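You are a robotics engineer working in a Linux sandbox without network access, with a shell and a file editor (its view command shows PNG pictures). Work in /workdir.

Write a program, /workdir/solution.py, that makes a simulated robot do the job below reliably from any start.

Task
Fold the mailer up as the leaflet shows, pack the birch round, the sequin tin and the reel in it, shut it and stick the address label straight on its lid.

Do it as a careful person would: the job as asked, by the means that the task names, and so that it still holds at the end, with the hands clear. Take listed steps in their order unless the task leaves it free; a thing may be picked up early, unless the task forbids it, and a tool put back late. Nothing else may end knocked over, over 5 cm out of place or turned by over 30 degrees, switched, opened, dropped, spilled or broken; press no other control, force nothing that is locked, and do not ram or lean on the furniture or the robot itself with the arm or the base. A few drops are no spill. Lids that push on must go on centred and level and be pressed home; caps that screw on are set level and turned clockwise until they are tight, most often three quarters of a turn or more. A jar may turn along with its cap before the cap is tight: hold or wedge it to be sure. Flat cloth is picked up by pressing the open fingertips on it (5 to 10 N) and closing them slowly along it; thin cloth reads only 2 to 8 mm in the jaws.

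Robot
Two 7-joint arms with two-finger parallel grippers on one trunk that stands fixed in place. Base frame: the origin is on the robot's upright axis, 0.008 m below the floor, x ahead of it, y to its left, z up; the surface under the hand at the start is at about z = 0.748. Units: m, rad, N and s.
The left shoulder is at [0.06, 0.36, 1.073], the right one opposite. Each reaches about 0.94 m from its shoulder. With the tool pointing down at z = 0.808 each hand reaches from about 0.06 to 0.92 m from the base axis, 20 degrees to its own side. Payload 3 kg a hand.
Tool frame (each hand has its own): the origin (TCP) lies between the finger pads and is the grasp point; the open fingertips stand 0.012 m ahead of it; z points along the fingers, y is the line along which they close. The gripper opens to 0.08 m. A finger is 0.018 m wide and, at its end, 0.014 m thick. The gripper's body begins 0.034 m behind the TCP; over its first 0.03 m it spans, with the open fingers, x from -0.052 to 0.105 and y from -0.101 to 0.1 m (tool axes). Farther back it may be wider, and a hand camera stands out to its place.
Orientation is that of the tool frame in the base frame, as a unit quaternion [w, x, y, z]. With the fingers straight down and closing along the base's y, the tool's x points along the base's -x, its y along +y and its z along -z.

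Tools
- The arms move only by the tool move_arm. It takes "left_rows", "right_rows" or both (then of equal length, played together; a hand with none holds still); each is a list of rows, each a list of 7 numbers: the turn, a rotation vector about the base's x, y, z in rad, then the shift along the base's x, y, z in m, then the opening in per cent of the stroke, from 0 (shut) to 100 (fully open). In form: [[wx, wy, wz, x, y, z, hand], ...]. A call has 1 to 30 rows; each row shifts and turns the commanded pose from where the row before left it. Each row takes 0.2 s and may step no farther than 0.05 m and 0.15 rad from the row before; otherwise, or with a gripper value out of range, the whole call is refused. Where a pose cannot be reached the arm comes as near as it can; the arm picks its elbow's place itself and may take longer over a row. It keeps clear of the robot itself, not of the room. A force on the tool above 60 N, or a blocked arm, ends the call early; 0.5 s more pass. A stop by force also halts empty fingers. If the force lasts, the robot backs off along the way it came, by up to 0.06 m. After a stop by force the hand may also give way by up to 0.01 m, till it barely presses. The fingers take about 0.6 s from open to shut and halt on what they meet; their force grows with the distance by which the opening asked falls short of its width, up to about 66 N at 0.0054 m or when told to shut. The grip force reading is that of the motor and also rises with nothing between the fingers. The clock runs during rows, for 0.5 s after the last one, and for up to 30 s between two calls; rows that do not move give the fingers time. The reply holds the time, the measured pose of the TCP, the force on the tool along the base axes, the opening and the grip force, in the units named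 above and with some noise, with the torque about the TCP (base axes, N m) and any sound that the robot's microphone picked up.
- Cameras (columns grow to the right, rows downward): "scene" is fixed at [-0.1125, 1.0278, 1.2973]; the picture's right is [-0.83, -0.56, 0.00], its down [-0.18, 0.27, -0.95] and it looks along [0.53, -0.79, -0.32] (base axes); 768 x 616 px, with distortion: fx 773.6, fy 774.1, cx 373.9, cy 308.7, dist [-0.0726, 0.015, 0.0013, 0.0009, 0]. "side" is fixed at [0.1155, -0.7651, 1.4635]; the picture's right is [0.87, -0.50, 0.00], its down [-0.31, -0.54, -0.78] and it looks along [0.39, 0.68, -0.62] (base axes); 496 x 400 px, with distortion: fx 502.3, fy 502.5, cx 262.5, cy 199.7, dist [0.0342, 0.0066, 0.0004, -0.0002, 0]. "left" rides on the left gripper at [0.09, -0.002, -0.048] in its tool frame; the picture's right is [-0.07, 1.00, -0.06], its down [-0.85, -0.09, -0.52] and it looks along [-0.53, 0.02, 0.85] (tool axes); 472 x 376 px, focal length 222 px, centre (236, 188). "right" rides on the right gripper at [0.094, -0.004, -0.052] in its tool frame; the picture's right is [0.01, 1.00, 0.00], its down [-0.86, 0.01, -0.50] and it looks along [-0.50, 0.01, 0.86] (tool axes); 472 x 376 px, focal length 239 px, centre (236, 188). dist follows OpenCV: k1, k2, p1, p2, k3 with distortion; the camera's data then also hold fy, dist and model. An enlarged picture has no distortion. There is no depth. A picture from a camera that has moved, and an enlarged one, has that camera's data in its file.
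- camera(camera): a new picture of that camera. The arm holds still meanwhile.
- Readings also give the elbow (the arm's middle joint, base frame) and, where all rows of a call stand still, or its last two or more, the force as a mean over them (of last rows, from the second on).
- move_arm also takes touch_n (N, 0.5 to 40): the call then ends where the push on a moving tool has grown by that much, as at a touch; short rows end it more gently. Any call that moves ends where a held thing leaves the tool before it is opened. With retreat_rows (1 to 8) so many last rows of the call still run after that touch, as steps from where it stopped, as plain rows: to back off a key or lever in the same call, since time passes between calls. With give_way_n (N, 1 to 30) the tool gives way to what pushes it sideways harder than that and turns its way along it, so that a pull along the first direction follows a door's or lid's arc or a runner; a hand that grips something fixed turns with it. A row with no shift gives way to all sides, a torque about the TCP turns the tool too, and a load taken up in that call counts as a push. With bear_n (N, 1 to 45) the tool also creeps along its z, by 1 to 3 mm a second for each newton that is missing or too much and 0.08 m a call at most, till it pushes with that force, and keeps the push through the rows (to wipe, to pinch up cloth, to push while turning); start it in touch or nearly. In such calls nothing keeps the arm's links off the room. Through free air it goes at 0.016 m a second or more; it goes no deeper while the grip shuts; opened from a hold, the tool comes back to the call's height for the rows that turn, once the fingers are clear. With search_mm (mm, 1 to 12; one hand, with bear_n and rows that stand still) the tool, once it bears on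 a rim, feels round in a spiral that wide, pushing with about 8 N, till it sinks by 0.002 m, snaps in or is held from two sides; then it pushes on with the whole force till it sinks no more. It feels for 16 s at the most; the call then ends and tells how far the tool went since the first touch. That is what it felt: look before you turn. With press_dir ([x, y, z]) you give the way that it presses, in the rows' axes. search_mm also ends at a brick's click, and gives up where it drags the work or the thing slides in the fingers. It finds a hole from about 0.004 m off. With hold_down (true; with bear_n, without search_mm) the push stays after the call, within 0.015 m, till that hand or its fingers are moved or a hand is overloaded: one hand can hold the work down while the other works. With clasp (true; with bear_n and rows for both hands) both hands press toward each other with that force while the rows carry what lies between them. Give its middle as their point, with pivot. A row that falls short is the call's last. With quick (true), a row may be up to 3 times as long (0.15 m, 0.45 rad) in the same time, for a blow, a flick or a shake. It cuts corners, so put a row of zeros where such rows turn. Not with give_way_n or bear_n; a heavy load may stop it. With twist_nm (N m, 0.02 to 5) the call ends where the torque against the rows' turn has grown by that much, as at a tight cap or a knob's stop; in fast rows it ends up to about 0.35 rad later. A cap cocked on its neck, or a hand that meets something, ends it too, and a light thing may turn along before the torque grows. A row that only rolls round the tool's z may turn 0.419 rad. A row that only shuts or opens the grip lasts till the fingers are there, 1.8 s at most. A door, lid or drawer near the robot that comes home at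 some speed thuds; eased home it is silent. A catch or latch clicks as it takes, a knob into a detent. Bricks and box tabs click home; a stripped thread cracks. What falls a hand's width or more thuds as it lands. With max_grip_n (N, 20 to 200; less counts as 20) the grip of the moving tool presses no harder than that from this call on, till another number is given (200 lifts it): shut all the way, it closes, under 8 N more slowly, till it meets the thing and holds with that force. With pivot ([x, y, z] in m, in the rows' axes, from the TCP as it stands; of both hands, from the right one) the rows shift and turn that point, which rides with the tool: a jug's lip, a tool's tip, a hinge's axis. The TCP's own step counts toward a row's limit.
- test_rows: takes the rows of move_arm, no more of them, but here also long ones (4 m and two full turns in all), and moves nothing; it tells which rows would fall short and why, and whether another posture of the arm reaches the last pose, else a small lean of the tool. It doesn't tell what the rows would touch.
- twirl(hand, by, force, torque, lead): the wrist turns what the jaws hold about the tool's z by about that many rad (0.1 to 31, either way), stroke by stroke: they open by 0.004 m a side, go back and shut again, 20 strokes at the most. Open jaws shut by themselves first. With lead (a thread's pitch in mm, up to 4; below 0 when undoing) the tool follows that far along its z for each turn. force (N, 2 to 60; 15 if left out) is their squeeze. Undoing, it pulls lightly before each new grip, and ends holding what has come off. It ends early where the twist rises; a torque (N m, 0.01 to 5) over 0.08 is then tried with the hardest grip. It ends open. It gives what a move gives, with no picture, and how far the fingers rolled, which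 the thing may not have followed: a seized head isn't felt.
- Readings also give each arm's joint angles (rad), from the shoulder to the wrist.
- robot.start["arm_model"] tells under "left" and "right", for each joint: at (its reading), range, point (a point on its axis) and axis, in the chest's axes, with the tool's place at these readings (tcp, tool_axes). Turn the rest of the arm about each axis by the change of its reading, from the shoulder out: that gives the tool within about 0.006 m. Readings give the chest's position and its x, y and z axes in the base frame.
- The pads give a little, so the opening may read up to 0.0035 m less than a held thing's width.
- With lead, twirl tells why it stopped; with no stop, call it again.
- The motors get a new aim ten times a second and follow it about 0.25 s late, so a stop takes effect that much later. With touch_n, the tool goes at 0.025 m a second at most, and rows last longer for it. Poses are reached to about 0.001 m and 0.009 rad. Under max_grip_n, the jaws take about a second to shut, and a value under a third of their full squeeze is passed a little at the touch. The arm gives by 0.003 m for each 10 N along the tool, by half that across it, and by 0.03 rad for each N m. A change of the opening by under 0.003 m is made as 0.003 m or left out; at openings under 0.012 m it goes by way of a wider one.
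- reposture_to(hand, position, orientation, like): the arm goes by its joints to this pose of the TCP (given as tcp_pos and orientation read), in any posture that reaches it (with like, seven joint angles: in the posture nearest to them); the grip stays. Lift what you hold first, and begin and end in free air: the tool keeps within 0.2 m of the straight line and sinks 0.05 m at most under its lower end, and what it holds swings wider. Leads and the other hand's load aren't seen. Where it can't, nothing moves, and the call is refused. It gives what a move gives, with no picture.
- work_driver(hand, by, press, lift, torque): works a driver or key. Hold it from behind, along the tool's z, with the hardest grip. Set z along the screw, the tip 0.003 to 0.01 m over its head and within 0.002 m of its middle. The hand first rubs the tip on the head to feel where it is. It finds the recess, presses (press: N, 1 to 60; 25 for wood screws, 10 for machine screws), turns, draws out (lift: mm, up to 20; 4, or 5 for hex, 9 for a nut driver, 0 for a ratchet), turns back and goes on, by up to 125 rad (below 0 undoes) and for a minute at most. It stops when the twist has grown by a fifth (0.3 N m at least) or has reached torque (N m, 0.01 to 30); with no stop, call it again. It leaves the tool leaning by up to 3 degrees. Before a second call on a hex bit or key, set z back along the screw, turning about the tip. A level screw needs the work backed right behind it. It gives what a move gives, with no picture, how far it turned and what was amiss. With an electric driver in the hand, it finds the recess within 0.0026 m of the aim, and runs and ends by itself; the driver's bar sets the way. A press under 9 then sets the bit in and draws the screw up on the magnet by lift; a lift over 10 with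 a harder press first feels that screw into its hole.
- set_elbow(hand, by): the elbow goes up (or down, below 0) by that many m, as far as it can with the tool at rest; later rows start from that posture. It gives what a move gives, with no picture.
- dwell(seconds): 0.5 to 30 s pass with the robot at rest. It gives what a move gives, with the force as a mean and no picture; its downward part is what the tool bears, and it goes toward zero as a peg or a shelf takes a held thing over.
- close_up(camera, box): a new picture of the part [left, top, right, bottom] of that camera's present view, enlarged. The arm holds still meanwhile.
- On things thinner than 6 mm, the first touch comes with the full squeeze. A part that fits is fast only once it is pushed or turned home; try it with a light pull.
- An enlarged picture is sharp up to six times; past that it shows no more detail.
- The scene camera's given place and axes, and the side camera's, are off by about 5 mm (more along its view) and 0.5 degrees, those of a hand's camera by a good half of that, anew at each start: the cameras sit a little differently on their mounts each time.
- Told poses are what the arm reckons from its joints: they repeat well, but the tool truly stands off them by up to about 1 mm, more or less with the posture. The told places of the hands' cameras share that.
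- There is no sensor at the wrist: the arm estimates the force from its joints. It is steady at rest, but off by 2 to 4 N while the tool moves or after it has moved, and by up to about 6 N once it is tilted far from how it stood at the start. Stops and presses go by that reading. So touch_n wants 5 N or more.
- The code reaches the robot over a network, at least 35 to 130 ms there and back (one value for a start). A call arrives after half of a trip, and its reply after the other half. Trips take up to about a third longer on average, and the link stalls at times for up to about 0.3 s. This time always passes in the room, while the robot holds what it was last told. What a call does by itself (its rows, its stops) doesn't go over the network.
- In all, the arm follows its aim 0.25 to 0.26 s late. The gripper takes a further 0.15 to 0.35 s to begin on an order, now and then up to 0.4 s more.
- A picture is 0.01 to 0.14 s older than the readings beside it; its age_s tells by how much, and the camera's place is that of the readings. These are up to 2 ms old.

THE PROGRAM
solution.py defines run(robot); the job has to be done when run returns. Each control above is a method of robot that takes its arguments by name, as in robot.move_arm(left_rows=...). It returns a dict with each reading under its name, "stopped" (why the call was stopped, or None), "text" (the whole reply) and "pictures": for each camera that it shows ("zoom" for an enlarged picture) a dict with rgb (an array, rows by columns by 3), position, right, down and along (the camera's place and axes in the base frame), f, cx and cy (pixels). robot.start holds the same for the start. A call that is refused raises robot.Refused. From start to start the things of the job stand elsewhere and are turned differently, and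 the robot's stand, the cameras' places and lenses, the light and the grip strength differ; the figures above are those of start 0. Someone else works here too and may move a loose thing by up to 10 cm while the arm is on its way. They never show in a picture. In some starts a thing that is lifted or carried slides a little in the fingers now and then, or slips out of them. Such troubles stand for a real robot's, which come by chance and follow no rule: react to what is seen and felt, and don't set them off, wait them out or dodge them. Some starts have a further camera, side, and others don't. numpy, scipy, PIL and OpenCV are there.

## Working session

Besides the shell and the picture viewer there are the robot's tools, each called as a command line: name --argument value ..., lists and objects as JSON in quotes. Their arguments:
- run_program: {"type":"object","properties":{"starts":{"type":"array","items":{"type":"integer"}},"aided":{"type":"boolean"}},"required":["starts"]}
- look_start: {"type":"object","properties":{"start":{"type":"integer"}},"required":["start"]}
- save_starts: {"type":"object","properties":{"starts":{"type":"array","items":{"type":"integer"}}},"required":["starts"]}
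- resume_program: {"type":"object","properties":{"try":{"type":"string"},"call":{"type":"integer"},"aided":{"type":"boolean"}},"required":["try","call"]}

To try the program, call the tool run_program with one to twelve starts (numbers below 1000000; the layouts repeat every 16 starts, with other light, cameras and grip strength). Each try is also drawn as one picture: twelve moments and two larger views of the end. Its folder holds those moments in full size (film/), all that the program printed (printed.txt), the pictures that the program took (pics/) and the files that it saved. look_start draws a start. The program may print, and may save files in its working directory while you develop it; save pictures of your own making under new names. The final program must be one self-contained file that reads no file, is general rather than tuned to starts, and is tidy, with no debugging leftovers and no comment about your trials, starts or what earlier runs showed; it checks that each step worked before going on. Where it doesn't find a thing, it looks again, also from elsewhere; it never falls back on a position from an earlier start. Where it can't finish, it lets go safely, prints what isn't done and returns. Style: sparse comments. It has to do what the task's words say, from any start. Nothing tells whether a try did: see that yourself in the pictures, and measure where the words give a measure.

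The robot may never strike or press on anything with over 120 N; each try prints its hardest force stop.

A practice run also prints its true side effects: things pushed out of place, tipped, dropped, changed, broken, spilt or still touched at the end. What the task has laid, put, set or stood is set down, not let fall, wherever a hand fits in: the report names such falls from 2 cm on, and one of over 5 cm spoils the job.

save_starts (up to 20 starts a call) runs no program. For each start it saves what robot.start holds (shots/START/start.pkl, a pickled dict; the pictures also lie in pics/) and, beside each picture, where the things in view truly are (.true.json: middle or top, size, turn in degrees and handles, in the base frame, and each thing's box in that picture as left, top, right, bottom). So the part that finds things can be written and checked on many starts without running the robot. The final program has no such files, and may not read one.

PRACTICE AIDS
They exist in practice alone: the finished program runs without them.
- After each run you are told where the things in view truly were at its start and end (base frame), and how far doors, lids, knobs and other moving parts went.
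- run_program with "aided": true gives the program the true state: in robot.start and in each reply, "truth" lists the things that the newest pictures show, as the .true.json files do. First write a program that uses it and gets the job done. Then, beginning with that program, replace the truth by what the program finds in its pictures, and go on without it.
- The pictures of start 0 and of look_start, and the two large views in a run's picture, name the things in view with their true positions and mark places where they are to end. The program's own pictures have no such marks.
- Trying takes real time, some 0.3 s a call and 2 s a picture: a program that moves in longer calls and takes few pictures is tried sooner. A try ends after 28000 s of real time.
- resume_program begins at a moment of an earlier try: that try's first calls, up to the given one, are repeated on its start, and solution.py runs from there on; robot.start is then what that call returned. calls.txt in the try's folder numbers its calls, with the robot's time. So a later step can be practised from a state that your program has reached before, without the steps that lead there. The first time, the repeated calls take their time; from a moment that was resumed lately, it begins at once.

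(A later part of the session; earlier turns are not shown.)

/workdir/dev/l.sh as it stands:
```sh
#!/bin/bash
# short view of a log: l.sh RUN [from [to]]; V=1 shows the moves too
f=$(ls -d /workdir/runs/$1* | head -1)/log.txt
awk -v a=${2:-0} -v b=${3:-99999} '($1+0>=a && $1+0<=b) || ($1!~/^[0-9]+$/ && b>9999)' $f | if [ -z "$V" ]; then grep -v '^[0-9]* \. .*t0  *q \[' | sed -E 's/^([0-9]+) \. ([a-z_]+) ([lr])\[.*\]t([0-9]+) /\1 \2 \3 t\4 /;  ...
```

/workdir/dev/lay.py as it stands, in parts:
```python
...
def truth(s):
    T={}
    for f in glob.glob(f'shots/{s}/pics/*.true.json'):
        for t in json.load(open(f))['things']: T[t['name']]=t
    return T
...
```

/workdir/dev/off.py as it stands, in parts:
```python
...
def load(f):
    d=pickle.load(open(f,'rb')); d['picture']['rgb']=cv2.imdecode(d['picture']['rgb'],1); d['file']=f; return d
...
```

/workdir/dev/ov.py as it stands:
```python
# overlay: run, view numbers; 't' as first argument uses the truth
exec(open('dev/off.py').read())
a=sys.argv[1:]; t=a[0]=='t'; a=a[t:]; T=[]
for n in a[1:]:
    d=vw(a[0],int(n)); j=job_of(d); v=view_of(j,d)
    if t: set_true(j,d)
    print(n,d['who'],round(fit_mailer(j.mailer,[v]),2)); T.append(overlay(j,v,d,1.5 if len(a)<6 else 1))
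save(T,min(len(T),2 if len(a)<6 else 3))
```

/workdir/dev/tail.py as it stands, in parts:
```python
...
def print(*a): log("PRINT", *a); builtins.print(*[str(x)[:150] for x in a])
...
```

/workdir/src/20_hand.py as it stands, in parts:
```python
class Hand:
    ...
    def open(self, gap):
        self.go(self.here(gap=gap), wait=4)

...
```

```bash
cd /workdir; ls v | head -50; ls runs/063_start97 runs/063_start97/film; python3 -c "
import json;t=json.load(open('runs/063_start97/truth.json'))
for n in ('mailer','mailer lid','mailer tuck flap','address label','leaflet'): print(t[n])
print(list(t))"
```

```text
a.png
all_left.png
all_right.png
all_scene.png
all_side.png
b.png
runs/063_start97:
calls.txt
film
film.png
log.txt
pics
printed.txt
solution.py
states.pkl
truth.json
v002.pkl
v004.pkl
v007.pkl
v009.pkl
v011.pkl
v015.pkl
v017.pkl
v019.pkl
v021.pkl
v023.pkl
v026.pkl
v028.pkl
v031.pkl
v036.pkl
v046.pkl
v051.pkl
v060.pkl
v065.pkl
v075.pkl
v077.pkl
v088.pkl
v090.pkl
v101.pkl
v106.pkl
v111.pkl
v121.pkl
v123.pkl
v129.pkl
v134.pkl
v139.pkl
v150.pkl
v152.pkl
v163.pkl
v169.pkl
v175.pkl
v185.pkl
v187.pkl
v193.pkl
v197.pkl
v211.pkl
v226.pkl
v234.pkl
v241.pkl
v256.pkl
v265.pkl
v270.pkl
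v274.pkl
v277.pkl
v284.pkl
v290.pkl
v293.pkl
v298.pkl
v302.pkl
v305.pkl
v312.pkl
v318.pkl
v321.pkl
v326.pkl
v330.pkl
v333.pkl
v340.pkl
v346.pkl
v352.pkl
v357.pkl
v366.pkl
v370.pkl
v372.pkl
v375.pkl
v381.pkl
v386.pkl
v388.pkl
v406.pkl
v426.pkl

runs/063_start97/film:
00_0s.png
01_44s.png
02_71s.png
03_118s.png
04_173s.png
05_227s.png
06_337s.png
07_427s.png
08_595s.png
09_824s.png
10_917s.png
11_1036s.png
{'name': 'mailer', 'centre': [0.486, 0.011, 0.748], 'size': [0.196, 0.123, 0.003], 'yaw': -91.0, 'tilt': 0, 'foot_top_z': [0.746, 0.749]}
{'name': 'mailer lid', 'centre': [0.488, 0.011, 0.826], 'moves': 'turns', 'axis': [-0.02, -1.0, 0.0], 'pivot': [0.547, 0.009, 0.817], 'now': 80.1, 'shut_open': [90.0, 0.0]}
{'name': 'mailer tuck flap', 'centre': [0.428, 0.012, 0.805], 'handles': [[0.428, 0.012, 0.782]], 'moves': 'turns', 'axis': [-0.02, -1.0, 0.0], 'pivot': [0.429, 0.012, 0.836], 'now': 98.0, 'shut_open': [90.0, 0.0]}
{'name': 'address label', 'centre': [0.487, -0.009, 0.828], 'size': [0.076, 0.114, 0.0], 'yaw': -91.0, 'tilt': 9, 'foot_top_z': [0.819, 0.837]}Traceback (most recent call last):
  File "<string>", line 3, in <module>
    for n in ('mailer','mailer lid','mailer tuck flap','address label','leaflet'): print(t[n])
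                                                                                         ~^^^
KeyError: 'leaflet'
```

```bash
cd /workdir; V=1 dev/l.sh 063_start97 353 367 | cut -c1-120; V=1 dev/l.sh 063_start98 380 394 | cut -c1-120; for s in 062_start10 063_start96 063_start97 063_start98 063_start100; do python3 -c "
import json;t=json.load(open('runs/$s/truth.json'))
print('$s',{''.join(w[0] for w in n.split()[1:]):v['now'] for n,v in sorted(t.items()) if 'now' in v})"; done; grep -h heard runs/063_start98/log.txt | cut -c1-150
```

```text
353 . approach r[101. 0.4 127.5] F[-1 1 0] w60.1 M[490 11 -95]t0
354 . take r[100.5 0.5 75.9] F[-1 1 -1] w60.1 M[490 11 -95]t0
355 . bear r[100.5 0.7 69.7] F[-1 -5 22] w59.8 M[490 11 -95]t0
356 . travel l[-9.3 19.8 249.9] F[-2 -1 1] w79.8 M[490 11 -95]t0
357 fit 0.86 err [-0.6 0. 0.3] RLW:92/88
358 . approach l[-10.1 20.5 250.9] F[-1 -1 1] w79.8 M[490 11 -95]t0
359 . shut l[-10.9 134.2 149.4] F[-1 0 4] w79.8 M[490 11 -95]t0
360 . shut l[-10.8 -23.4 141.1] F[1 0 2] w80.1 M[490 11 -94]t0 L=33 TF=86
361 . shut l[-11.1 -20.9 117.2] F[2 1 3] w46.3 M[490 11 -94]t0 L=49 TF=113
362 . shut l[-11.1 -31.3 94.4] F[1 -1 3] w48.6 M[489 12 -94]t0 L=64
363 . shut l[-11.2 -56.4 81.6] F[0 -2 5] w79.8 M[485 14 -91]t0 L=81 TF=98
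364 . shut l[-11.2 -56.6 68.8] F[-1 -3 4] w79.8 M[485 14 -91]t0 L=92 TF=88
365 . rise l[-11.6 -57.1 189.4] F[1 -2 1] w80.1 M[485 14 -91]t0 L=77 TF=100
366 fit 0.75 err [-1. -2.4 -0.5] L:83/77 TF:85/100
367 . travel l[400. 350.5 240.4] F[0 -1 2] w80.1 M[485 14 -91]t0
380 . approach l[-101.3 0.4 128.7] F[0 2 2] w60.0 M[479 -22 -95]t0
381 . take l[-101.7 0.1 75.8] F[0 0 3] w60.0 M[479 -22 -95]t0
382 . bear l[-102. 0.9 68.5] F[0 -1 18] w60.0 M[479 -22 -95]t0
383 . travel r[10.2 19.8 249.8] F[1 2 -1] w79.9 M[479 -22 -95]t0
384 fit 0.83 err [-1.3 -1.4 -0. ] L:-47/-44
385 . approach r[10.1 19.8 250. ] F[-1 1 -1] w79.9 M[479 -22 -95]t0
386 . shut r[9.7 133.9 148.3] F[2 1 0] w79.9 M[479 -22 -95]t0
387 . shut r[10. -24.2 140.1] F[1 4 1] w79.9 M[479 -22 -95]t0 L=36 TF=86
388 . shut r[9.8 -21.3 117.2] F[1 1 3] w44.6 M[479 -22 -95]t0 L=51 TF=111
389 . shut r[10. -31.7 94.3] F[0 1 3] w48.5 M[479 -22 -95]t0 L=65 TF=106
390 . shut r[9.8 -56.2 81.7] F[1 4 5] w79.9 M[479 -22 -95]t0 L=81 TF=98
391 . shut r[9.5 -57.7 69. ] F[0 0 3] w79.7 M[479 -22 -95]t0 L=91 TF=88
392 . rise r[10.2 -57.4 189.6] F[0 2 0] w79.9 M[479 -22 -95]t0
393 fit 0.84 err [-1.9 -1.7 0. ] L:85/91 TF:83/88
394 . travel r[400.4 -363.3 239.9] F[2 -2 0] w79.9 M[479 -22 -95]t0
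062_start10 {'bw': 91.0, 'fw': 89.3, 'lbe': 89.6, 'lfe': 89.5, 'liw': 91.5, 'llw': 92.5, 'low': 89.6, 'lwt': 87.9, 'l': 91.2, 'rbe': 90.0, 'rfe': 89.5, 'riw': 91.3, 'rlw': 92.4, 'row': 89.6, 'rwt': 88.1, 'tf': 88.4}
063_start96 {'bw': 90.8, 'fw': 89.4, 'lbe': 89.6, 'lfe': 89.5, 'liw': 91.7, 'llw': 92.1, 'low': 89.6, 'lwt': 87.7, 'l': 81.9, 'rbe': 89.6, 'rfe': 89.5, 'riw': 91.6, 'rlw': 89.2, 'row': 89.6, 'rwt': 87.8, 'tf': 96.7}
063_start97 {'bw': 90.8, 'fw': 89.4, 'lbe': 89.6, 'lfe': 89.5, 'liw': 91.0, 'llw': 91.5, 'low': 89.6, 'lwt': 88.3, 'l': 80.1, 'rbe': 89.6, 'rfe': 89.5, 'riw': 91.7, 'rlw': 89.2, 'row': 89.6, 'rwt': 87.7, 'tf': 98.0}
063_start98 {'bw': 90.8, 'fw': 89.4, 'lbe': 89.6, 'lfe': 89.5, 'liw': 91.7, 'llw': 89.2, 'low': 89.6, 'lwt': 87.7, 'l': 91.4, 'rbe': 89.6, 'rfe': 89.5, 'riw': 91.7, 'rlw': 92.0, 'row': 89.6, 'rwt': 87.7, 'tf': 88.2}
063_start100 {'bw': 90.7, 'fw': 89.4, 'lbe': 89.6, 'lfe': 89.5, 'liw': 91.5, 'llw': 92.5, 'low': 89.6, 'lwt': 87.9, 'l': 84.9, 'rbe': 89.6, 'rfe': 89.5, 'riw': 92.0, 'rlw': 89.2, 'row': 89.6, 'rwt': 87.4, 'tf': 94.3}
249 . lock r[101.8 -11.6  26.6] F[-9 -5 28] w18.7 M[465  -3 -89]t0 RWT=82 RIW=98 heard: click, click q [ 0.3  0.4  0.3  2.5 -0.3  0.3  0.8]
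279 . lock l[-101.2  -10.5   26.4] F[ 7 -8 30] w18.0 M[459 -36 -89]t0 LWT=86 LIW=95 heard: click, click q [ 0.6  0.4  0.   2.4 -0.   0.3  0.7]
```

```bash
cd /workdir; dev/l.sh 063_start99 195 | cut -c1-230 | head -70
```

```text
195 fit 0.81 err [0.5 1.4 0.1] 
199 close l LLW=90
200 first_side l t1 BW=84 L=-78
202 first_side l t1 L=-62
203 bear l BW=88
209 fit 0.74 err [-0.9 -1.2 -0.2] LLW:94/90
212 roll r RFE=87 ROW=64 RWT=10 RIW=86
214 roll r RFE=84 ROW=31 RWT=1 RIW=49
215 roll r RFE=89 RBE=89 ROW=87 RWT=6 RIW=68
216 roll r RFE=87 ROW=64 RWT=10 RIW=88
217 roll r FW=87 L=-57 RBE=96 RWT=72 RIW=36 stopped in row 10 (right hand): the force on the tool passed its limit at 70 N (the readings are from after the stop); the commanded pose is now the measured one
217 PRINT locking the first side wall: stopped in row 10 (right hand): the force on the tool passed its limit at 70 N (the readings are from after the stop); the commanded pose is now the measured one
219 open r RBE=100 ROW=68
220 rise r t3 BW=61 L=-39 RIW=24
222 open l t17 BW=43
223 rise l t17 RFE=84 RBE=85 ROW=41 RWT=53
224 travel r t17
225 travel l t17
226 travel l t17
228 travel l t17
229 travel r t17
230 fit 0.16 err [5.3 -4.2 1.2] BW:86/43 LFE:87/84 ROW:0/41 RWT:0/53 RIW:45/24
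230 fit 0.44 err [2.4 -3.8 0.1] FW:107/87 LFE:89/84 LIW:57/44 RFE:76/84 ROW:63/41 RWT:0/53 RIW:43/24
230 spot [440. 0. -95.] 0.01 
230 way 6 0.00
230 way 6 0.00
231 travel r t17
232 travel l t17
233 travel l t17
234 fit 0.38 err [2.4 0.3 -0.3] FW:107/87 BW:38/43 LFE:89/84 LIW:57/44 RFE:76/84 ROW:63/41 RIW:43/24
234 fit 0.38 err [2.4 -0. -0.3] FW:107/87 BW:37/43 LFE:89/84 LIW:57/44 RFE:76/84 ROW:63/41 RIW:43/24
234 fit 0.44 err [2.4 0.4 -0.4] FW:108/87 BW:37/43 LFE:89/84 LIW:57/44 RFE:76/84 ROW:63/41 RIW:43/24
235 approach l t17
237 close l t4
238 slide l t4
239 open l t5
240 rise l t15
241 rise l t15
242 travel l t15
243 travel r t15
244 travel r t15
245 fit 0.42 err [2.9 -4.9 0.3] FW:107/86 BW:36/41 LFE:89/84 RFE:76/84 RBE:89/85 ROW:63/40 RWT:0/53 RIW:43/24
245 fit 0.24 err [5.9 -14. 3.1] FW:103/86 BW:36/41 LFE:89/84 RFE:76/84 RBE:89/85 ROW:61/40 RWT:0/53 RIW:43/24
245 fit 0.34 err [6.9 -14.3 3.2] FW:101/86 BW:36/41 LFE:89/84 RFE:77/84 RBE:89/85 ROW:60/40 RWT:0/53 RIW:44/24
245 PRINT locking the first side wall: the mailer does not look as expected
247 open l t15
249 open r t15
250 rise r t15
251 travel r t15
252 travel l t15
254 travel l t15
255 travel r t15
256 fit 0.51 err [4.6 -2.4 0.4] FW:104/86 BW:36/41 LFE:90/84 LIW:56/44 RFE:76/84 ROW:65/40 RWT:0/53 RIW:44/24
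256 fit 0.57 err [4.5 -2.9 0.4] FW:103/86 BW:35/41 LFE:91/84 LIW:28/44 RFE:14/84 ROW:63/40 RWT:0/53 RIW:49/24
256 spot [447.5 -1.9 -94.6] 0.25 stay
257 travel r t15
258 travel r t15
259 fit 0.34 err [2.4 -1.3 0.3] FW:105/86 BW:31/41 LFE:91/84 RFE:16/84 ROW:64/40 RWT:0/53 RIW:49/24
259 fit 0.36 err [3.1 -5.1 0.8] FW:105/86 BW:33/41 LFE:91/84 RFE:16/84 ROW:61/40 RWT:0/53 RIW:48/24
259 fit 0.44 err [2. -5.1 0.3] FW:106/86 BW:33/41 LFE:91/84 RFE:17/84 ROW:61/40 RWT:0/53 RIW:48/24
260 approach r t15
261 take r t3
262 close r t6 FW=85 BW=40
263 travel l t6 left hand out of reach, approached as far as the arm can: row 9 (row 9: the arm is stretched; short by 0.004 m and 0.0 rad)
263 PRINT locking the first side wall: it found no way there; nothing moved
263 PRINT Gave up at locking the first side wall. Not done: fold the mailer, pack the goods, shut the lid, stick the label on.
265 open l t6
266 rise l t6 left hand out of reach, approached as far as the arm can: row 2 (row 2: the arm is stretched; short by 0.011 m and 0.0 rad)
267 rise l t6 left hand out of reach, approached as far as the arm can: row 2 (row 2: the arm is stretched; short by 0.017 m and 0.0 rad)
267 PRINT The hands could not be parked: the left hand fell short
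```

```bash
cd /workdir; V=1 dev/l.sh 063_start99 199 217 | cut -c1-130; echo; for s in 96 97 98 100; do echo "-- $s"; V=1 dev/l.sh 063_start$s | grep -E " \. (roll|lock) " | awk 'NR==3||NR==4||NR==5||/click/' | cut -c1-130; done
```

```text
199 . close l[-86.8 168.5 25.5] F[0 -4 4] w2.7 M[440 9 -95]t0 LLW=90
200 . first_side l[-87.9 96.7 101.9] F[-3 7 0] w2.7 M[436 10 -94]t1 BW=84 L=-78
202 . first_side l[-86.9 84.7 111.4] F[-2 3 1] w2.7 M[437 10 -94]t1 L=-62
203 . bear l[-86.5 83.6 108.5] F[-4 4 16] w2.7 M[437 9 -94]t0 BW=88
204 . open r[62.1 -62.4 38.2] F[1 -1 1] w29.8 M[437 9 -94]t0
205 . rise r[62.1 -62.3 128.1] F[1 -1 0] w29.8 M[437 9 -94]t0
206 . rise r[62.4 -62.4 215.4] F[1 0 0] w29.8 M[437 9 -94]t0
207 . travel r[250.5 -12.2 214.9] F[2 -2 1] w0.0 M[437 9 -94]t0
208 . travel r[250.3 -12.1 125.8] F[1 -1 0] w0.0 M[437 9 -94]t0
209 fit 0.74 err [-0.9 -1.2 -0.2] LLW:94/90
210 . approach r[250.8 -12.2 124.7] F[0 0 1] w0.0 M[437 9 -94]t0
211 . roll r[251.6 -12.5 23.8] F[0 -1 2] w0.0 M[437 9 -94]t0
212 . roll r[84.1 -11.7 92.6] F[2 -1 2] w0.0 M[436 10 -95]t0 RFE=87 ROW=64 RWT=10 RIW=86
214 . roll r[202.6 -13.2 67.4] F[1 -2 -1] w0.0 M[436 10 -95]t0 RFE=84 ROW=31 RWT=1 RIW=49
215 . roll r[85.9 -11.7 83.6] F[3 -1 2] w0.0 M[436 10 -95]t0 RFE=89 RBE=89 ROW=87 RWT=6 RIW=68
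216 . roll r[103.1 -11.9 79.6] F[1 -3 5] w35.9 M[436 10 -95]t0 RFE=87 ROW=64 RWT=10 RIW=88
217 . roll r[91.2 -10.4 72.7] F[2 -2 7] w26.2 M[431 11 -94]t0 FW=87 L=-57 RBE=96 RWT=72 RIW=36 stopped in row 10 (right hand): the
217 PRINT locking the first side wall: stopped in row 10 (right hand): the force on the tool passed its limit at 70 N (the reading

-- 96
250 . roll l[-203.4 -11.3 68.6] F[1 0 2] w0.0 M[475 -121 -94]t0 LFE=84 LOW=32 LWT=1 LIW=48
251 . roll l[-85.3 -11. 84.5] F[-1 2 1] w0.0 M[475 -121 -94]t0 LFE=89 LBE=89 LOW=88 LWT=5 LIW=65
252 . roll l[-102.6 -11.8 79.5] F[2 0 2] w36.0 M[475 -121 -94]t0 LOW=82 LIW=73
256 . lock l[-102.7 -10.7 26.1] F[8 -2 27] w18.4 M[474 -116 -95]t0 LWT=85 LIW=96 heard: click, click
286 . lock r[100.8 -11.7 26.1] F[-10 -5 28] w18.0 M[490 -23 -90]t0 RWT=84 RIW=96 heard: click, click
-- 97
216 . roll l[-201.6 -12.2 67.8] F[2 -3 2] w0.0 M[474 -40 -90]t0 LOW=33 LWT=1 LIW=48
217 . roll l[-84.5 -12.8 84.2] F[-3 -2 4] w0.0 M[474 -40 -90]t0 FW=88 LFE=90 LBE=90 LOW=90 LWT=6 LIW=63
218 . roll l[-101.6 -13.2 79.1] F[0 -4 4] w36.1 M[474 -40 -90]t0 LOW=84 LIW=72
222 . lock l[-102. -12.1 25.8] F[5 -8 29] w17.9 M[473 -36 -91]t0 LWT=90 LIW=90 heard: click, click
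252 . lock r[100.4 -11.2 26.3] F[-9 -6 26] w18.2 M[470 38 -91]t0 RWT=83 RIW=97 heard: click, click
-- 98
243 . roll r[202.4 -12. 68.4] F[-1 2 0] w0.0 M[466 0 -90]t0 ROW=31 RWT=1 RIW=48
244 . roll r[85. -12.3 84.6] F[2 2 0] w0.0 M[466 0 -90]t0 RFE=90 RBE=89 ROW=89 RWT=5 RIW=65
245 . roll r[101.8 -12.8 79.3] F[1 0 0] w36.0 M[466 0 -90]t0 ROW=84 RIW=71
249 . lock r[101.8 -11.6 26.6] F[-9 -5 28] w18.7 M[465 -3 -89]t0 RWT=82 RIW=98 heard: click, click
279 . lock l[-101.2 -10.5 26.4] F[7 -8 30] w18.0 M[459 -36 -89]t0 LWT=86 LIW=95 heard: click, click
-- 100
273 . roll l[-202.6 -10.6 68.6] F[0 1 -1] w0.0 M[455 0 -90]t0 LFE=85 LOW=32 LWT=1 LIW=47
274 . roll l[-84.3 -10.4 84.3] F[-4 0 0] w0.0 M[455 0 -90]t0 LFE=90 LBE=90 LOW=90 LWT=5 LIW=64
275 . roll l[-101.8 -10.6 79.2] F[-1 0 0] w36.0 M[455 0 -90]t0 LOW=85 LIW=70
283 . lock l[-102.4 -9.8 25.7] F[3 -8 29] w17.8 M[453 5 -91]t0 LWT=90 LIW=91 heard: click, click
313 . lock r[101.1 -11.3 25.9] F[-9 -9 28] w17.8 M[460 76 -91]t0 RWT=84 RIW=96 heard: click, click
```

```bash
cd /workdir; for s in 101 103; do echo "-- $s"; Q=1 V=1 dev/l.sh 063_start$s 28 | grep -v fit | grep -B4 -m1 "out of reach" | cut -c1-330; Q=1 V=1 dev/l.sh 063_start$s | grep -m1 " bear "; done; for s in 96 98; do echo "-- $s"; Q=1 V=1 dev/l.sh 063_start$s | grep -B4 "PRINT" | cut -c1-330; done
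```

```text
-- 101
38 . lift l[68.9 -149.7 0.4] F[0 0 2] w0.0 M[523 214 -161]t0 q [-0.3 0.3 0.2 2.8 -0.8 0.1 1. ]
39 . lift l[71.4 -140.6 0.8] F[3 -11 4] w0.0 M[524 212 -161]t0 q [-0.3 0.3 0.2 2.8 -0.8 0.1 1. ]
40 . lift l[72.4 -123. 43.6] F[4 -10 3] w0.0 M[524 211 -160]t0 FW=39 q [-0.5 0.2 0.6 2.8 -0.4 0.2 0.8]
41 . lift l[71. -146. 29.5] F[2 1 0] w0.0 M[525 211 -160]t0 FW=18 q [-0.5 0.2 0.4 2.8 -0.6 0.2 0.8]
42 . fold l[69.9 -59.7 58.6] F[-2 -2 1] w0.0 M[525 211 -160]t1 FW=101 left hand out of reach, approached as far as the arm can: row 19 (row 19: the arm would meet the other arm; short by 0.005 m and 0.0 rad) q [-0.5 0.2 0.7 2.7 -0.4 0.3 0.9]
33 . bear r[-41.3 99.7 3.2] F[10 2 25] w80.0 M[523 213 -161]t0 q [0.4 1. 0.4 1.4 -0.5 0.8 -2.5]
-- 103
39 . lift l[-82.5 -149.6 0.3] F[-1 1 0] w0.0 M[498 -277 -68]t0 q [1. 0.9 0.2 1.7 -0.2 0.6 0.1]
40 . lift l[-82.6 -139. 0.6] F[-2 -5 1] w0.0 M[501 -276 -69]t0 q [1. 0.9 0.2 1.7 -0.2 0.6 0.1]
41 . lift l[-82.6 -120.4 43.2] F[-3 -5 0] w0.0 M[504 -275 -70]t0 FW=37 q [0.9 0.8 0.2 1.7 -0.2 0.7 0. ]
42 . lift l[-82.1 -144.7 29.4] F[1 1 0] w0.0 M[503 -276 -69]t0 FW=17 q [1. 0.8 0.2 1.7 -0.2 0.7 0.1]
43 . fold l[-80.9 -34.4 49.6] F[2 -2 3] w0.0 M[504 -276 -70]t0 FW=125 left hand out of reach, approached as far as the arm can: row 22 (row 22: the arm would meet the other arm; short by 0.01 m and 0.0 rad) q [0.8 0.8 0.2 1.6 -0.2 0.7 -0.1]
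34 . bear r[119.8 46. 3.7] F[-1 -5 25] w79.9 M[498 -277 -68]t0 q [-0.1 0.6 0.1 2.3 -0.1 0.3 -3.2]
-- 96
125 fit 0.74 err [-0.6 -1. 0.6] RFE:0/-30
126 . approach r[104. -105.7 125.3] F[0 1 0] w0.0 M[440 -101 -100]t0 q [-0.2 -0.5 1. 3. 0.8 0.6 0.2]
127 . fold r[104.7 -106.2 41.8] F[-1 2 1] w0.0 M[440 -101 -100]t0 q [-1.5 -0.1 2.3 2.9 0.7 0.1 0.3]
128 . fold r[84.4 -17.1 42.9] F[1 2 1] w0.0 M[440 -101 -99]t0 RFE=125 right hand out of reach, approached as far as the arm can: row 18 (row 18: the arm would meet the other arm; short by 0.009 m and 0.0 rad) q [-2.3 -0.2 2.8 2.7 0.3 0.2 0.4]
128 PRINT creasing the front ear: the right hand fell short
-- 98
123 fit 0.69 err [0.5 -1. 0.1] RFE:0/-30
124 . approach r[104.4 -105.3 125.8] F[-1 1 -1] w0.0 M[390 -40 -105]t0 q [-0.2 -0.9 1.4 2.9 1.2 0.9 0.4]
125 . fold r[104.5 -105.3 42.1] F[0 0 0] w0.0 M[390 -40 -105]t0 q [-1. -0.2 2.1 2.9 1. 0.2 0.5]
126 . fold r[75.3 -20.6 42.7] F[3 1 -1] w0.0 M[390 -39 -105]t0 RFE=135 right hand out of reach, approached as far as the arm can: row 19 (row 19: the arm would meet the other arm; short by 0.008 m and 0.0 rad) q [-2. -0.2 2.8 2.8 0.3 0.2 0.8]
126 PRINT creasing the front ear: the right hand fell short
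128 . open r[75.6 -20.6 42.8] F[2 2 -2] w14.9 M[390 -39 -105]t0 RFE=142 q [-2. -0.2 2.8 2.8 0.3 0.2 0.8]
129 . rise r[76. -20.8 117.4] F[4 2 -4] w14.9 M[390 -40 -105]t1 RFE=79 right hand out of reach, approached as far as the arm can: row 3 (row 3: the arm would meet the other arm; short by 0.009 m and 0.0 rad) q [-1.9 0.1 2.6 2.8 -0.1 0.4 1.1]
130 . rise r[75.8 -20.9 118.9] F[2 1 -4] w14.9 M[390 -40 -105]t1 right hand out of reach, approached as far as the arm can: row 1 (row 1: the arm would meet the other arm; short by 0.023 m and 0.0 rad) q [-1.9 0.1 2.6 2.8 -0.1 0.5 1.1]
130 PRINT creasing the front ear: the right hand fell short
```

```bash
cd /workdir; dev/l.sh 063_start100 20 100 | cut -c1-150; echo; dev/l.sh 063_start102 45 125 | cut -c1-150;
```

```text
23 plate (76, 114, 75) [-1.3 0.3 -0.1] [76.7 114.8 74.4]
28 plate (110, 252, 9) [596.4 324.5 -62.6] [106.8 251.1 8.9]
28 == folding the front wall cpu 4
30 fit 0.76 err [0.3 1. -0. ] 
35 fit 0.41 err [-1.9 0.6 0.2] 
35 fit 0.13 err [-14.7 5.5 -14.6] 
35 fit 0.16 err [-14.8 7.2 -14.4] 
35 PRINT folding the front wall: the mailer does not look as expected
48 fit 0.78 err [-1.3 0.8 0. ] 
48 fit 0.77 err [-1.2 0.6 0.1] FW:8/0 RFE:-4/0
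51 fit 0.57 err [0.5 0.3 0.1] FW:8/0
56 fit 0.50 err [-3.9 1.2 0.5] FW:8/0 RFE:-4/0
61 lift r FW=6
63 fold r FW=146 LFE=-23 RFE=-23
65 fold r FW=91 LFE=-28 RFE=-28
66 fit 0.57 err [-4.7 3.4 0.1] FW:79/91 LFE:0/-28 RFE:-6/-28
68 fit 0.40 err [-0.9 3.3 0.1] FW:77/91 LFE:0/-28 RFE:-6/-28
68 fit 0.40 err [-0.9 3.3 0.1] FW:77/91 LFE:0/-28 RFE:-6/-28
68 fit 0.31 err [-0.9 2.6 0.2] FW:77/91 LFE:0/-28 RFE:-6/-28
68 PRINT folding the front wall: the mailer does not look as expected
81 fit 0.76 err [-0.9 0.1 0.4] FW:79/91 LFE:0/-28 RFE:-6/-28
81 fit 0.82 err [-0.8 0.1 0.4] 
84 fit 0.83 err [0.9 -0. 0.4] 
89 fit 0.74 err [-0.9 -1.7 0.2] 
91 fold r FW=139
92 fold r FW=153 LFE=-50 RFE=-50
94 fold r FW=94 LFE=-35 RFE=-35
95 fit 0.76 err [-1.5 -0.8 0.2] LFE:-28/-35
95 spot [410. -10. -85.] 0.01 
95 spot [410. -30. -90.] 0.00 
95 == creasing the flap cpu 40
95 spot [390. 10. -95.] 0.01 
95 way 10 3.52
95 way 10 3.52
100 fit 0.78 err [-0.8 0.8 0.5] 

45 fit 0.69 err [0.8 -0.2 -0.4] LFE:0/-30 RFE:-24/-30
45 spot [570. -130. -50.] 1.39 
45 spot [560. -30. -130.] 1.66 
45 == creasing the flap cpu 8
45 spot [570. -140. -50.] 1.46 
45 way 20 0.31
45 way 20 0.31
50 fit 0.79 err [0.1 -0.7 -0.2] LFE:0/-30
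59 fit 0.79 err [1.1 0.3 0.3] 
64 fit 0.73 err [0.8 -0.5 0.2] 
67 PRINT creasing the flap: the finger came down on the card
69 MOVED goods board [0.786, 0.25, 0.75] [0.789, 0.253, 0.75]
80 fit 0.89 err [0.2 -1. 0.4] LFE:0/-30
80 fit 0.90 err [0.2 -0.9 0.4] 
80 spot [572.2 -138.9 -49.6] 1.41 stay
82 fit 0.76 err [0.3 0.5 0.3] 
87 fit 0.80 err [0.7 0.2 0.2] 
90 PRINT creasing the flap: the finger came down on the card
92 MOVED goods board [0.789, 0.253, 0.75] [0.791, 0.257, 0.75]
103 fit 0.90 err [0.6 -1.2 0.3] 
103 fit 0.89 err [0.6 -1.1 0.3] 
103 spot [574.6 -138.1 -49.7] 1.49 stay
105 fit 0.82 err [0.3 0. 0.3] 
110 fit 0.71 err [1. 0.1 0.2] 
115 lift l TF=39
116 lift l TF=18
117 fold l TF=144
119 fold l TF=85
120 fit 0.82 err [2.6 -0.6 -0.1] 
120 == creasing the wing cpu 38
120 spot [579.6 -138.6 -49.1] 0.46 stay
122 fit 0.78 err [1.2 -0.3 -0.4] 
```

View /workdir/runs/063_start102/film.png

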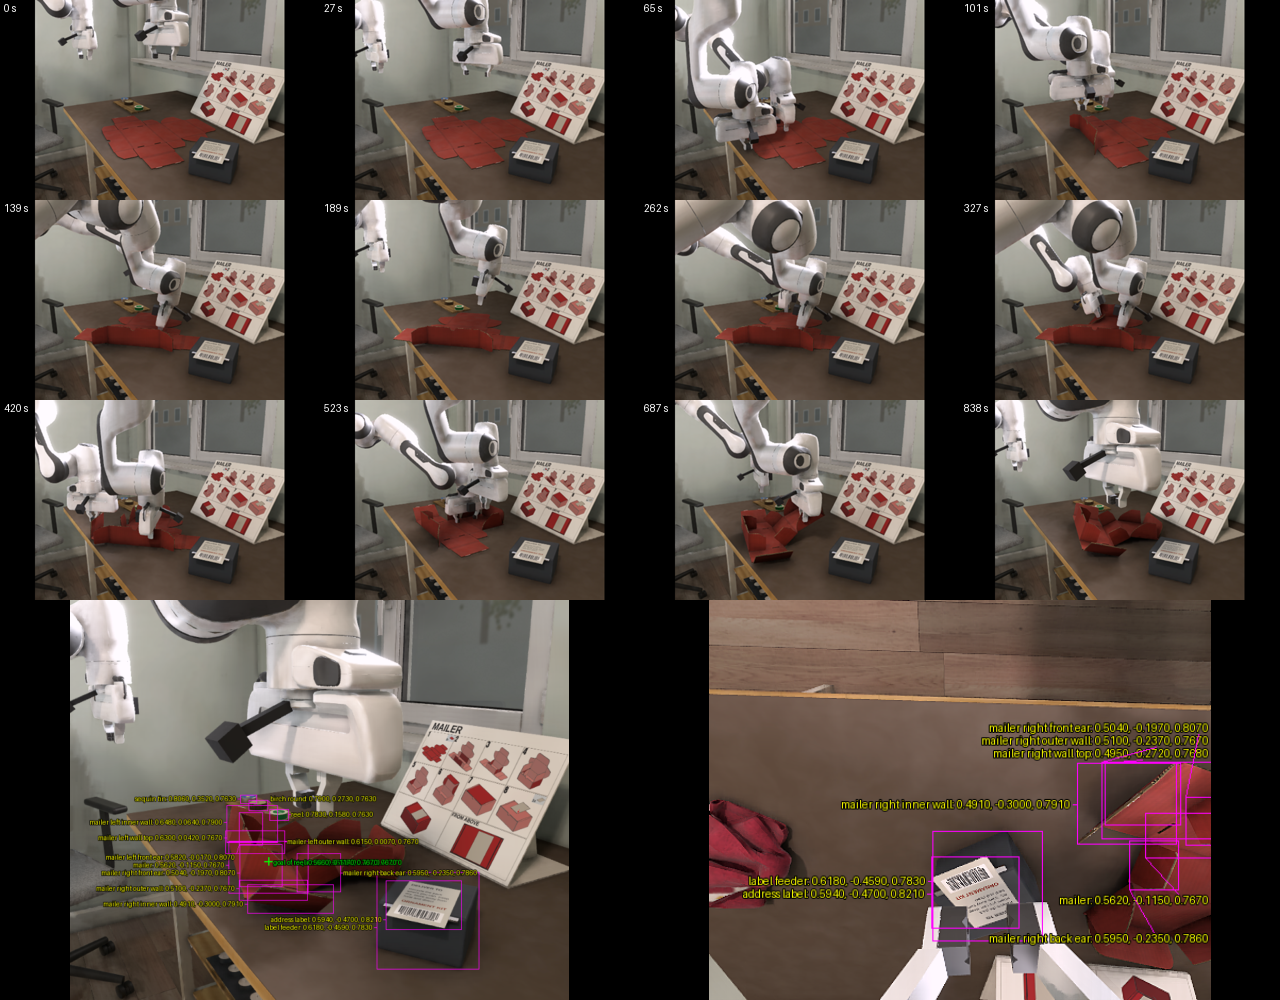

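```bash
cd /workdir; V=1 dev/l.sh 063_start102 64 70 | cut -c1-130; dev/l.sh 063_start102 225 300 | cut -c1-170; cat dev/kin.py dev/t4.py; python3 dev/ov.py t 063_start100 35 66
```

```text
64 fit 0.73 err [0.8 -0.5 0.2] 
65 . approach l[-50.1 331.9 125.2] F[-1 -1 2] w0.0 M[573 -137 -50]t0
66 . lift l[-49.2 331.8 8.7] F[1 1 3] w0.0 M[573 -137 -50]t0
67 . lift l[-49.9 331.2 8.7] F[0 -1 4] w0.0 M[573 -137 -50]t0
67 PRINT creasing the flap: the finger came down on the card
69 MOVED goods board [0.786, 0.25, 0.75] [0.789, 0.253, 0.75]
69 . open l[-49.2 331.1 8.7] F[1 -1 4] w14.8 M[573 -137 -50]t0
70 . rise l[-49.4 331.8 239.2] F[1 -1 1] w15.1 M[573 -137 -50]t0
228 lift r RWT=13 RIW=40
229 lift r RWT=2 RIW=19
230 fold r ROW=6 RWT=14 RIW=76
232 fold r RWT=2 RIW=43
233 fit 0.81 err [0.9 -1.2 0.3] 
233 == creasing the front ear cpu 52
233 spot [574.9 -30.2 -95.7] 0.01 stay
234 travel r ROW=0
235 fit 0.88 err [0.1 -2. 0.7] 
238 fold r t1 RFE=140
240 fold r RFE=83
241 fit 0.81 err [0.6 -1.6 0.6] 
241 spot [580. -120. -110.] 0.12 
241 spot [590. -60. -60.] 0.30 
241 == locking the first side wall cpu 56
241 spot [580. -120. -110.] 0.12 
241 way 12 0.00
241 way 12 0.00
246 fit 0.70 err [0.9 -0.6 -0.1] 
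250 close r RLW=90
251 first_side r t1 BW=83 L=-75
253 first_side r BW=86 L=-59
255 open l BW=74 L=-48
256 rise l BW=45 L=-20
260 fit 0.15 err [49.9 -17. 3.7] BW:89/44 L:-67/-18 RLW:93/90
260 fit 0.10 err [43.7 -21.4 17.6] BW:91/44 L:-65/-18 RLW:93/90
260 fit 0.08 err [46.3 -19.5 18.2] BW:90/44 L:-65/-18 RLW:93/90
260 PRINT locking the first side wall: the mailer does not look as expected
265 open r t20 BW=41 L=-34
266 rise r t20
267 travel l t20
268 travel r t20
269 travel l t20
271 travel l t20
272 travel r t20
273 fit 0.15 err [0.5 -7.3 -0.1] BW:86/41 RIW:46/42
273 fit 0.43 err [1.8 -4.2 -0. ] FW:115/92 RFE:120/83 RLW:102/90 ROW:9/0 RIW:54/42
273 spot [580. -130. -110.] 0.11 
273 way 8 0.35
273 way 8 0.35
274 travel r t20
275 travel l t20
276 fit 0.48 err [4.2 -3.3 -0.1] FW:115/92 LIW:55/44 RFE:120/83 ROW:10/0
277 approach l t20
284 fit 0.38 err [2. -4.2 1.6] FW:115/90 LIW:55/44 RFE:120/83 ROW:10/0
284 fit 0.40 err [2.1 -4.2 1.6] FW:115/90 LIW:55/44 RFE:120/83 ROW:10/0
284 fit 0.41 err [2.2 -4.1 1.6] FW:115/90 BW:43/39 LIW:55/44 RFE:120/83 ROW:10/0
284 PRINT locking the first side wall: the mailer does not look as expected
295 fit 0.53 err [1. 0.3 0.2] FW:112/90 L:-63/-35 RFE:120/83 RLW:99/90 RIW:54/42
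295 fit 0.88 err [0.5 -0.2 0.2] L:-38/-35
295 spot [581.5 -125.2 -109.8] 0.12 stay
299 fit 0.84 err [-0.3 -1.1 0.3] 
import pickle,numpy as np
from scipy.spatial.transform import Rotation as Rot
_d=pickle.load(open('/workdir/shots/0/start.pkl','rb')); AM=_d['arm_model']; CH=np.array([0,0,1.073])
def rot(axis, deg): return Rot.from_rotvec(np.radians(deg) * np.eye(3)["xyz".index(axis)]).as_matrix()
def rv(a,t):
    K=np.array([[0,-a[2],a[1]],[a[2],0,-a[0]],[-a[1],a[0],0]]); return np.eye(3)+np.sin(t)*K+(1-np.cos(t))*K@K
def fk(h,q):
    m=AM[h]; R=np.eye(3); t=np.zeros(3); A=[];Pn=[]
    for a,p,q0,qi in zip(m['axis'],m['point'],m['at'],q):
        a=np.array(a)/np.linalg.norm(a);p=np.array(p); A.append(R@a);Pn.append(R@p+t)
        r=rv(a,qi-q0); t=t+R@(p-r@p); R=R@r
    p=R@m['tcp']+t; A=np.array(A)
    J=np.vstack([np.cross(A,p-np.array(Pn)).T,A.T])
    return p+CH,R@np.array(m['tool_axes']).T,J,np.array(Pn)+CH
def ik(h,p,R,q,it=60):
    lo,hi=np.array(AM[h]['range']).T; q=np.array(q,float)
    for i in range(it):
        a,B,J,_=fk(h,q); e=np.r_[p-a,0.2*Rot.from_matrix(R@B.T).as_rotvec()]; J=J*np.r_[1,1,1,.2,.2,.2][:,None]
        if np.linalg.norm(e)<2e-4: break
        free=np.ones(7)
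        for k in range(3):
            Jf=J*free; d=Jf.T@np.linalg.solve(Jf@Jf.T+1e-4*np.eye(6),e)
            bad=((q+d<lo)|(q+d>hi))&(free>0)
            if not bad.any(): break
            free[bad]=0
        q=np.clip(q+d*min(1,0.2/(np.abs(d).max()+1e-9)),lo,hi)
    return q,np.linalg.norm(e)
D0=np.array([[0,-1,0],[-1,0,0],[0,0,-1.]])
def pose(M,x,y,z,yaw=0,rx=0,ry=0):
    F=rot('z',M[2]); R=F@rot('x',rx)@rot('y',ry)@rot('z',yaw)@D0
    return np.array([M[0],M[1],.742])+F@np.array([x,y,z])/1e3-R[:,2]*.012,R
def best(h,p,R,n=14):
    lo,hi=np.array(AM[h]['range']).T; out=[]; rng=np.random.default_rng(0)
    for i in range(n):
        q0=np.array([0,.4,0,2.1,0,.9,-.8])+rng.uniform(-1,1,7)*[.6,.2,.6,.3,2,.5,2.6]
        q,e=ik(h,p,R,q0)
        if e>1e-3: continue
        W=np.array([.3,1,1,.5,.3,.3,.3]); ref=np.array([0,.3,0,1.9,0,1.2,-.8])
        for k in range(25):
            J=fk(h,q)[2]; nv=np.linalg.svd(J)[2][-1]
            g=W*(q-ref)+20*(np.maximum(0,q-hi+.35)-np.maximum(0,lo+.35-q))
            q2,e2=ik(h,p,R,np.clip(q-nv*np.clip(.15*(g@nv),-.15,.15),lo,hi),8)
            if e2>1e-3: break
            q=q2
        out.append((float(W@(q-ref)**2+20*np.sum(np.maximum(0,.35-np.minimum(q-lo,hi-q))**2)),q))
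    out.sort(key=lambda a:a[0]); return out
src=open('dev/t2.py').read(); exec(src[:src.index('for r in sorted')])
for r in sys.argv[1:]:
    j=world(r); m=j.mailer; R=j.room; seen=set()
    for f in sorted(front_creases(),key=lambda s:R.strain(m.spot,s.needs)[0]):
        n=f.needs; sp=m.spot[None]; key=(np.sign(f.hinge[0]),f.hold.side,f.hold.place[1]); t=R.strain(m.spot,n)[0]
        if key in seen or t>12: continue
        seen.add(key)
        print(r[-7:],f.hinge[0],f.hold.side,f.hold.place[:4],f'tot {t:.1f} arm',R.arm_strain(sp,n.poses),np.array([R.arm_strain(sp,[p])[0] for p in n.poses]),np.array([min(b.distance(spread(sp,hand_shape(p))).min() for _,p in n.poses) for k,b in R.blocks.items()]))
35 ['first_crease', 'crease', 'approach', 'sight'] 0.43
66 ['attempt', 'first_crease', 'crease', 'sight'] 0.81
```

View /workdir/v/a.png

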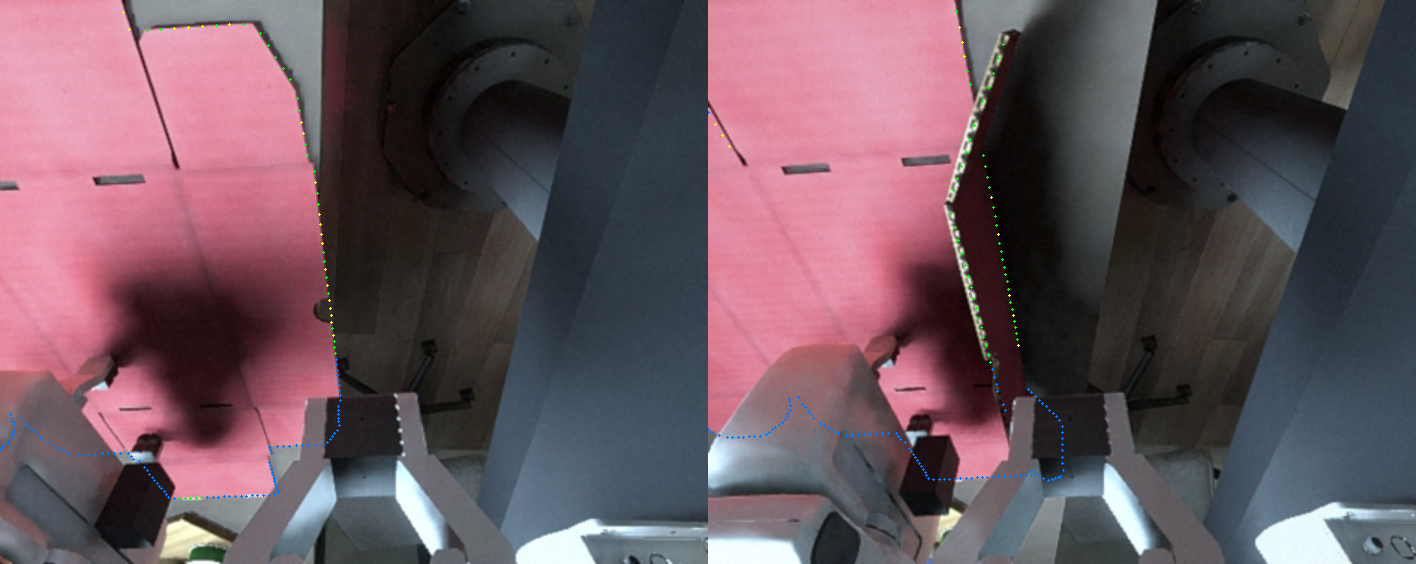

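```bash
cd /workdir; V=1 dev/l.sh 063_start102 241 258 | cut -c1-130; for s in 96 97 98 100; do echo "-- $s"; V=1 dev/l.sh 063_start$s | grep -A24 "== locking the first" | grep -E " \. (close|first_side|bear|open) " | tail -5| cut -c1-130; done
```

```text
241 fit 0.81 err [0.6 -1.6 0.6] 
241 spot [580. -120. -110.] 0.12 
241 spot [590. -60. -60.] 0.30 
241 == locking the first side wall cpu 56
241 spot [580. -120. -110.] 0.12 
241 way 12 0.00
241 way 12 0.00
242 . travel r[400.2 -370.3 240.4] F[1 1 1] w0.0 M[574 -29 -96]t0
243 . slide r[399.8 -460.4 240.5] F[0 0 2] w0.0 M[574 -29 -96]t0
244 . slide l[543.2 -41.6 37.7] F[1 -1 1] w2.9 M[580 -118 -110]t0
245 . travel r[87.8 199.7 126.1] F[-2 0 1] w29.9 M[580 -118 -110]t0
246 fit 0.70 err [0.9 -0.6 -0.1] 
247 . approach r[87.6 199.5 125.6] F[-1 -1 0] w29.9 M[580 -119 -110]t0
248 . first_side r[86.8 170.1 30.8] F[-1 -1 1] w29.9 M[580 -119 -110]t0
249 . first_side r[87.2 170.3 25.4] F[-1 0 1] w13.0 M[580 -119 -110]t0
250 . close r[87.1 170.2 25.4] F[-2 -1 1] w2.9 M[580 -119 -110]t0 RLW=90
251 . first_side r[88.8 98.1 102.3] F[1 5 2] w2.9 M[576 -118 -111]t1 BW=83 L=-75
253 . first_side r[87.9 85.8 110.8] F[1 4 2] w2.9 M[577 -118 -111]t0 BW=86 L=-59
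254 . bear r[87.8 85.4 110.5] F[1 4 15] w2.9 M[577 -118 -111]t0
255 . open l[-61.4 -63.5 37.4] F[0 -3 1] w30.2 M[564 -112 -111]t0 BW=74 L=-48
256 . rise l[-60.5 -61.9 127.8] F[1 0 2] w29.9 M[527 -100 -110]t0 BW=45 L=-20
257 . rise l[-60.4 -62.6 215.2] F[-1 0 1] w29.9 M[525 -99 -110]t0
258 . travel l[-251.3 -11.2 214.6] F[1 0 1] w0.0 M[525 -99 -110]t0
-- 96
235 . close r[87.1 169.9 25.8] F[-2 1 1] w2.7 M[480 -120 -95]t0 RLW=90
236 . first_side r[88.6 97.5 102.3] F[2 6 0] w2.7 M[476 -120 -96]t1 BW=84 L=-77
238 . first_side r[87.7 84.9 111.1] F[0 4 0] w2.7 M[477 -120 -95]t1 BW=87 L=-62
239 . bear r[87.4 84.2 109.7] F[0 6 14] w2.7 M[477 -120 -95]t0
240 . open l[-62.5 -61.6 38. ] F[2 1 0] w29.9 M[477 -120 -95]t0
-- 97
201 . close r[87.1 169.7 25.8] F[-2 -3 1] w2.6 M[480 -39 -90]t0 RLW=89
202 . first_side r[88.7 97.8 102.1] F[1 5 1] w2.6 M[476 -40 -91]t1 BW=83 L=-77
204 . first_side r[87.8 85.2 111.5] F[0 2 1] w2.6 M[477 -40 -91]t1 BW=86 L=-62
205 . bear r[87.8 84.5 109. ] F[0 3 15] w2.6 M[476 -40 -91]t0
206 . open l[-63.1 -61.2 39.2] F[-1 -1 0] w29.6 M[476 -40 -91]t0
-- 98
228 . close l[-87.2 170.2 26.2] F[1 -2 2] w2.9 M[470 0 -90]t0 LLW=90
229 . first_side l[-88.7 97.7 102.6] F[-2 5 4] w2.9 M[466 0 -89]t1 BW=83 L=-74
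231 . first_side l[-87.7 85.2 111.1] F[-1 2 3] w2.9 M[467 0 -90]t0 BW=86 L=-60
232 . bear l[-87.7 85.2 110.8] F[-3 4 15] w2.9 M[467 0 -90]t0
233 . open r[62. -61.7 38.4] F[1 0 -3] w30.0 M[467 0 -90]t0
-- 100
258 . close r[87. 170. 25.7] F[0 0 1] w2.8 M[459 0 -90]t0 RLW=90
259 . first_side r[88.6 98.3 102.1] F[3 5 2] w2.8 M[455 -1 -91]t1 BW=83 L=-74
261 . first_side r[87. 85.7 111.5] F[3 4 -1] w2.8 M[457 0 -90]t1 BW=86 L=-60
262 . bear r[87. 84.4 110. ] F[5 5 16] w2.8 M[457 0 -91]t0
263 . open l[-63. -60.5 37.9] F[-1 0 -1] w29.7 M[457 0 -90]t0
```

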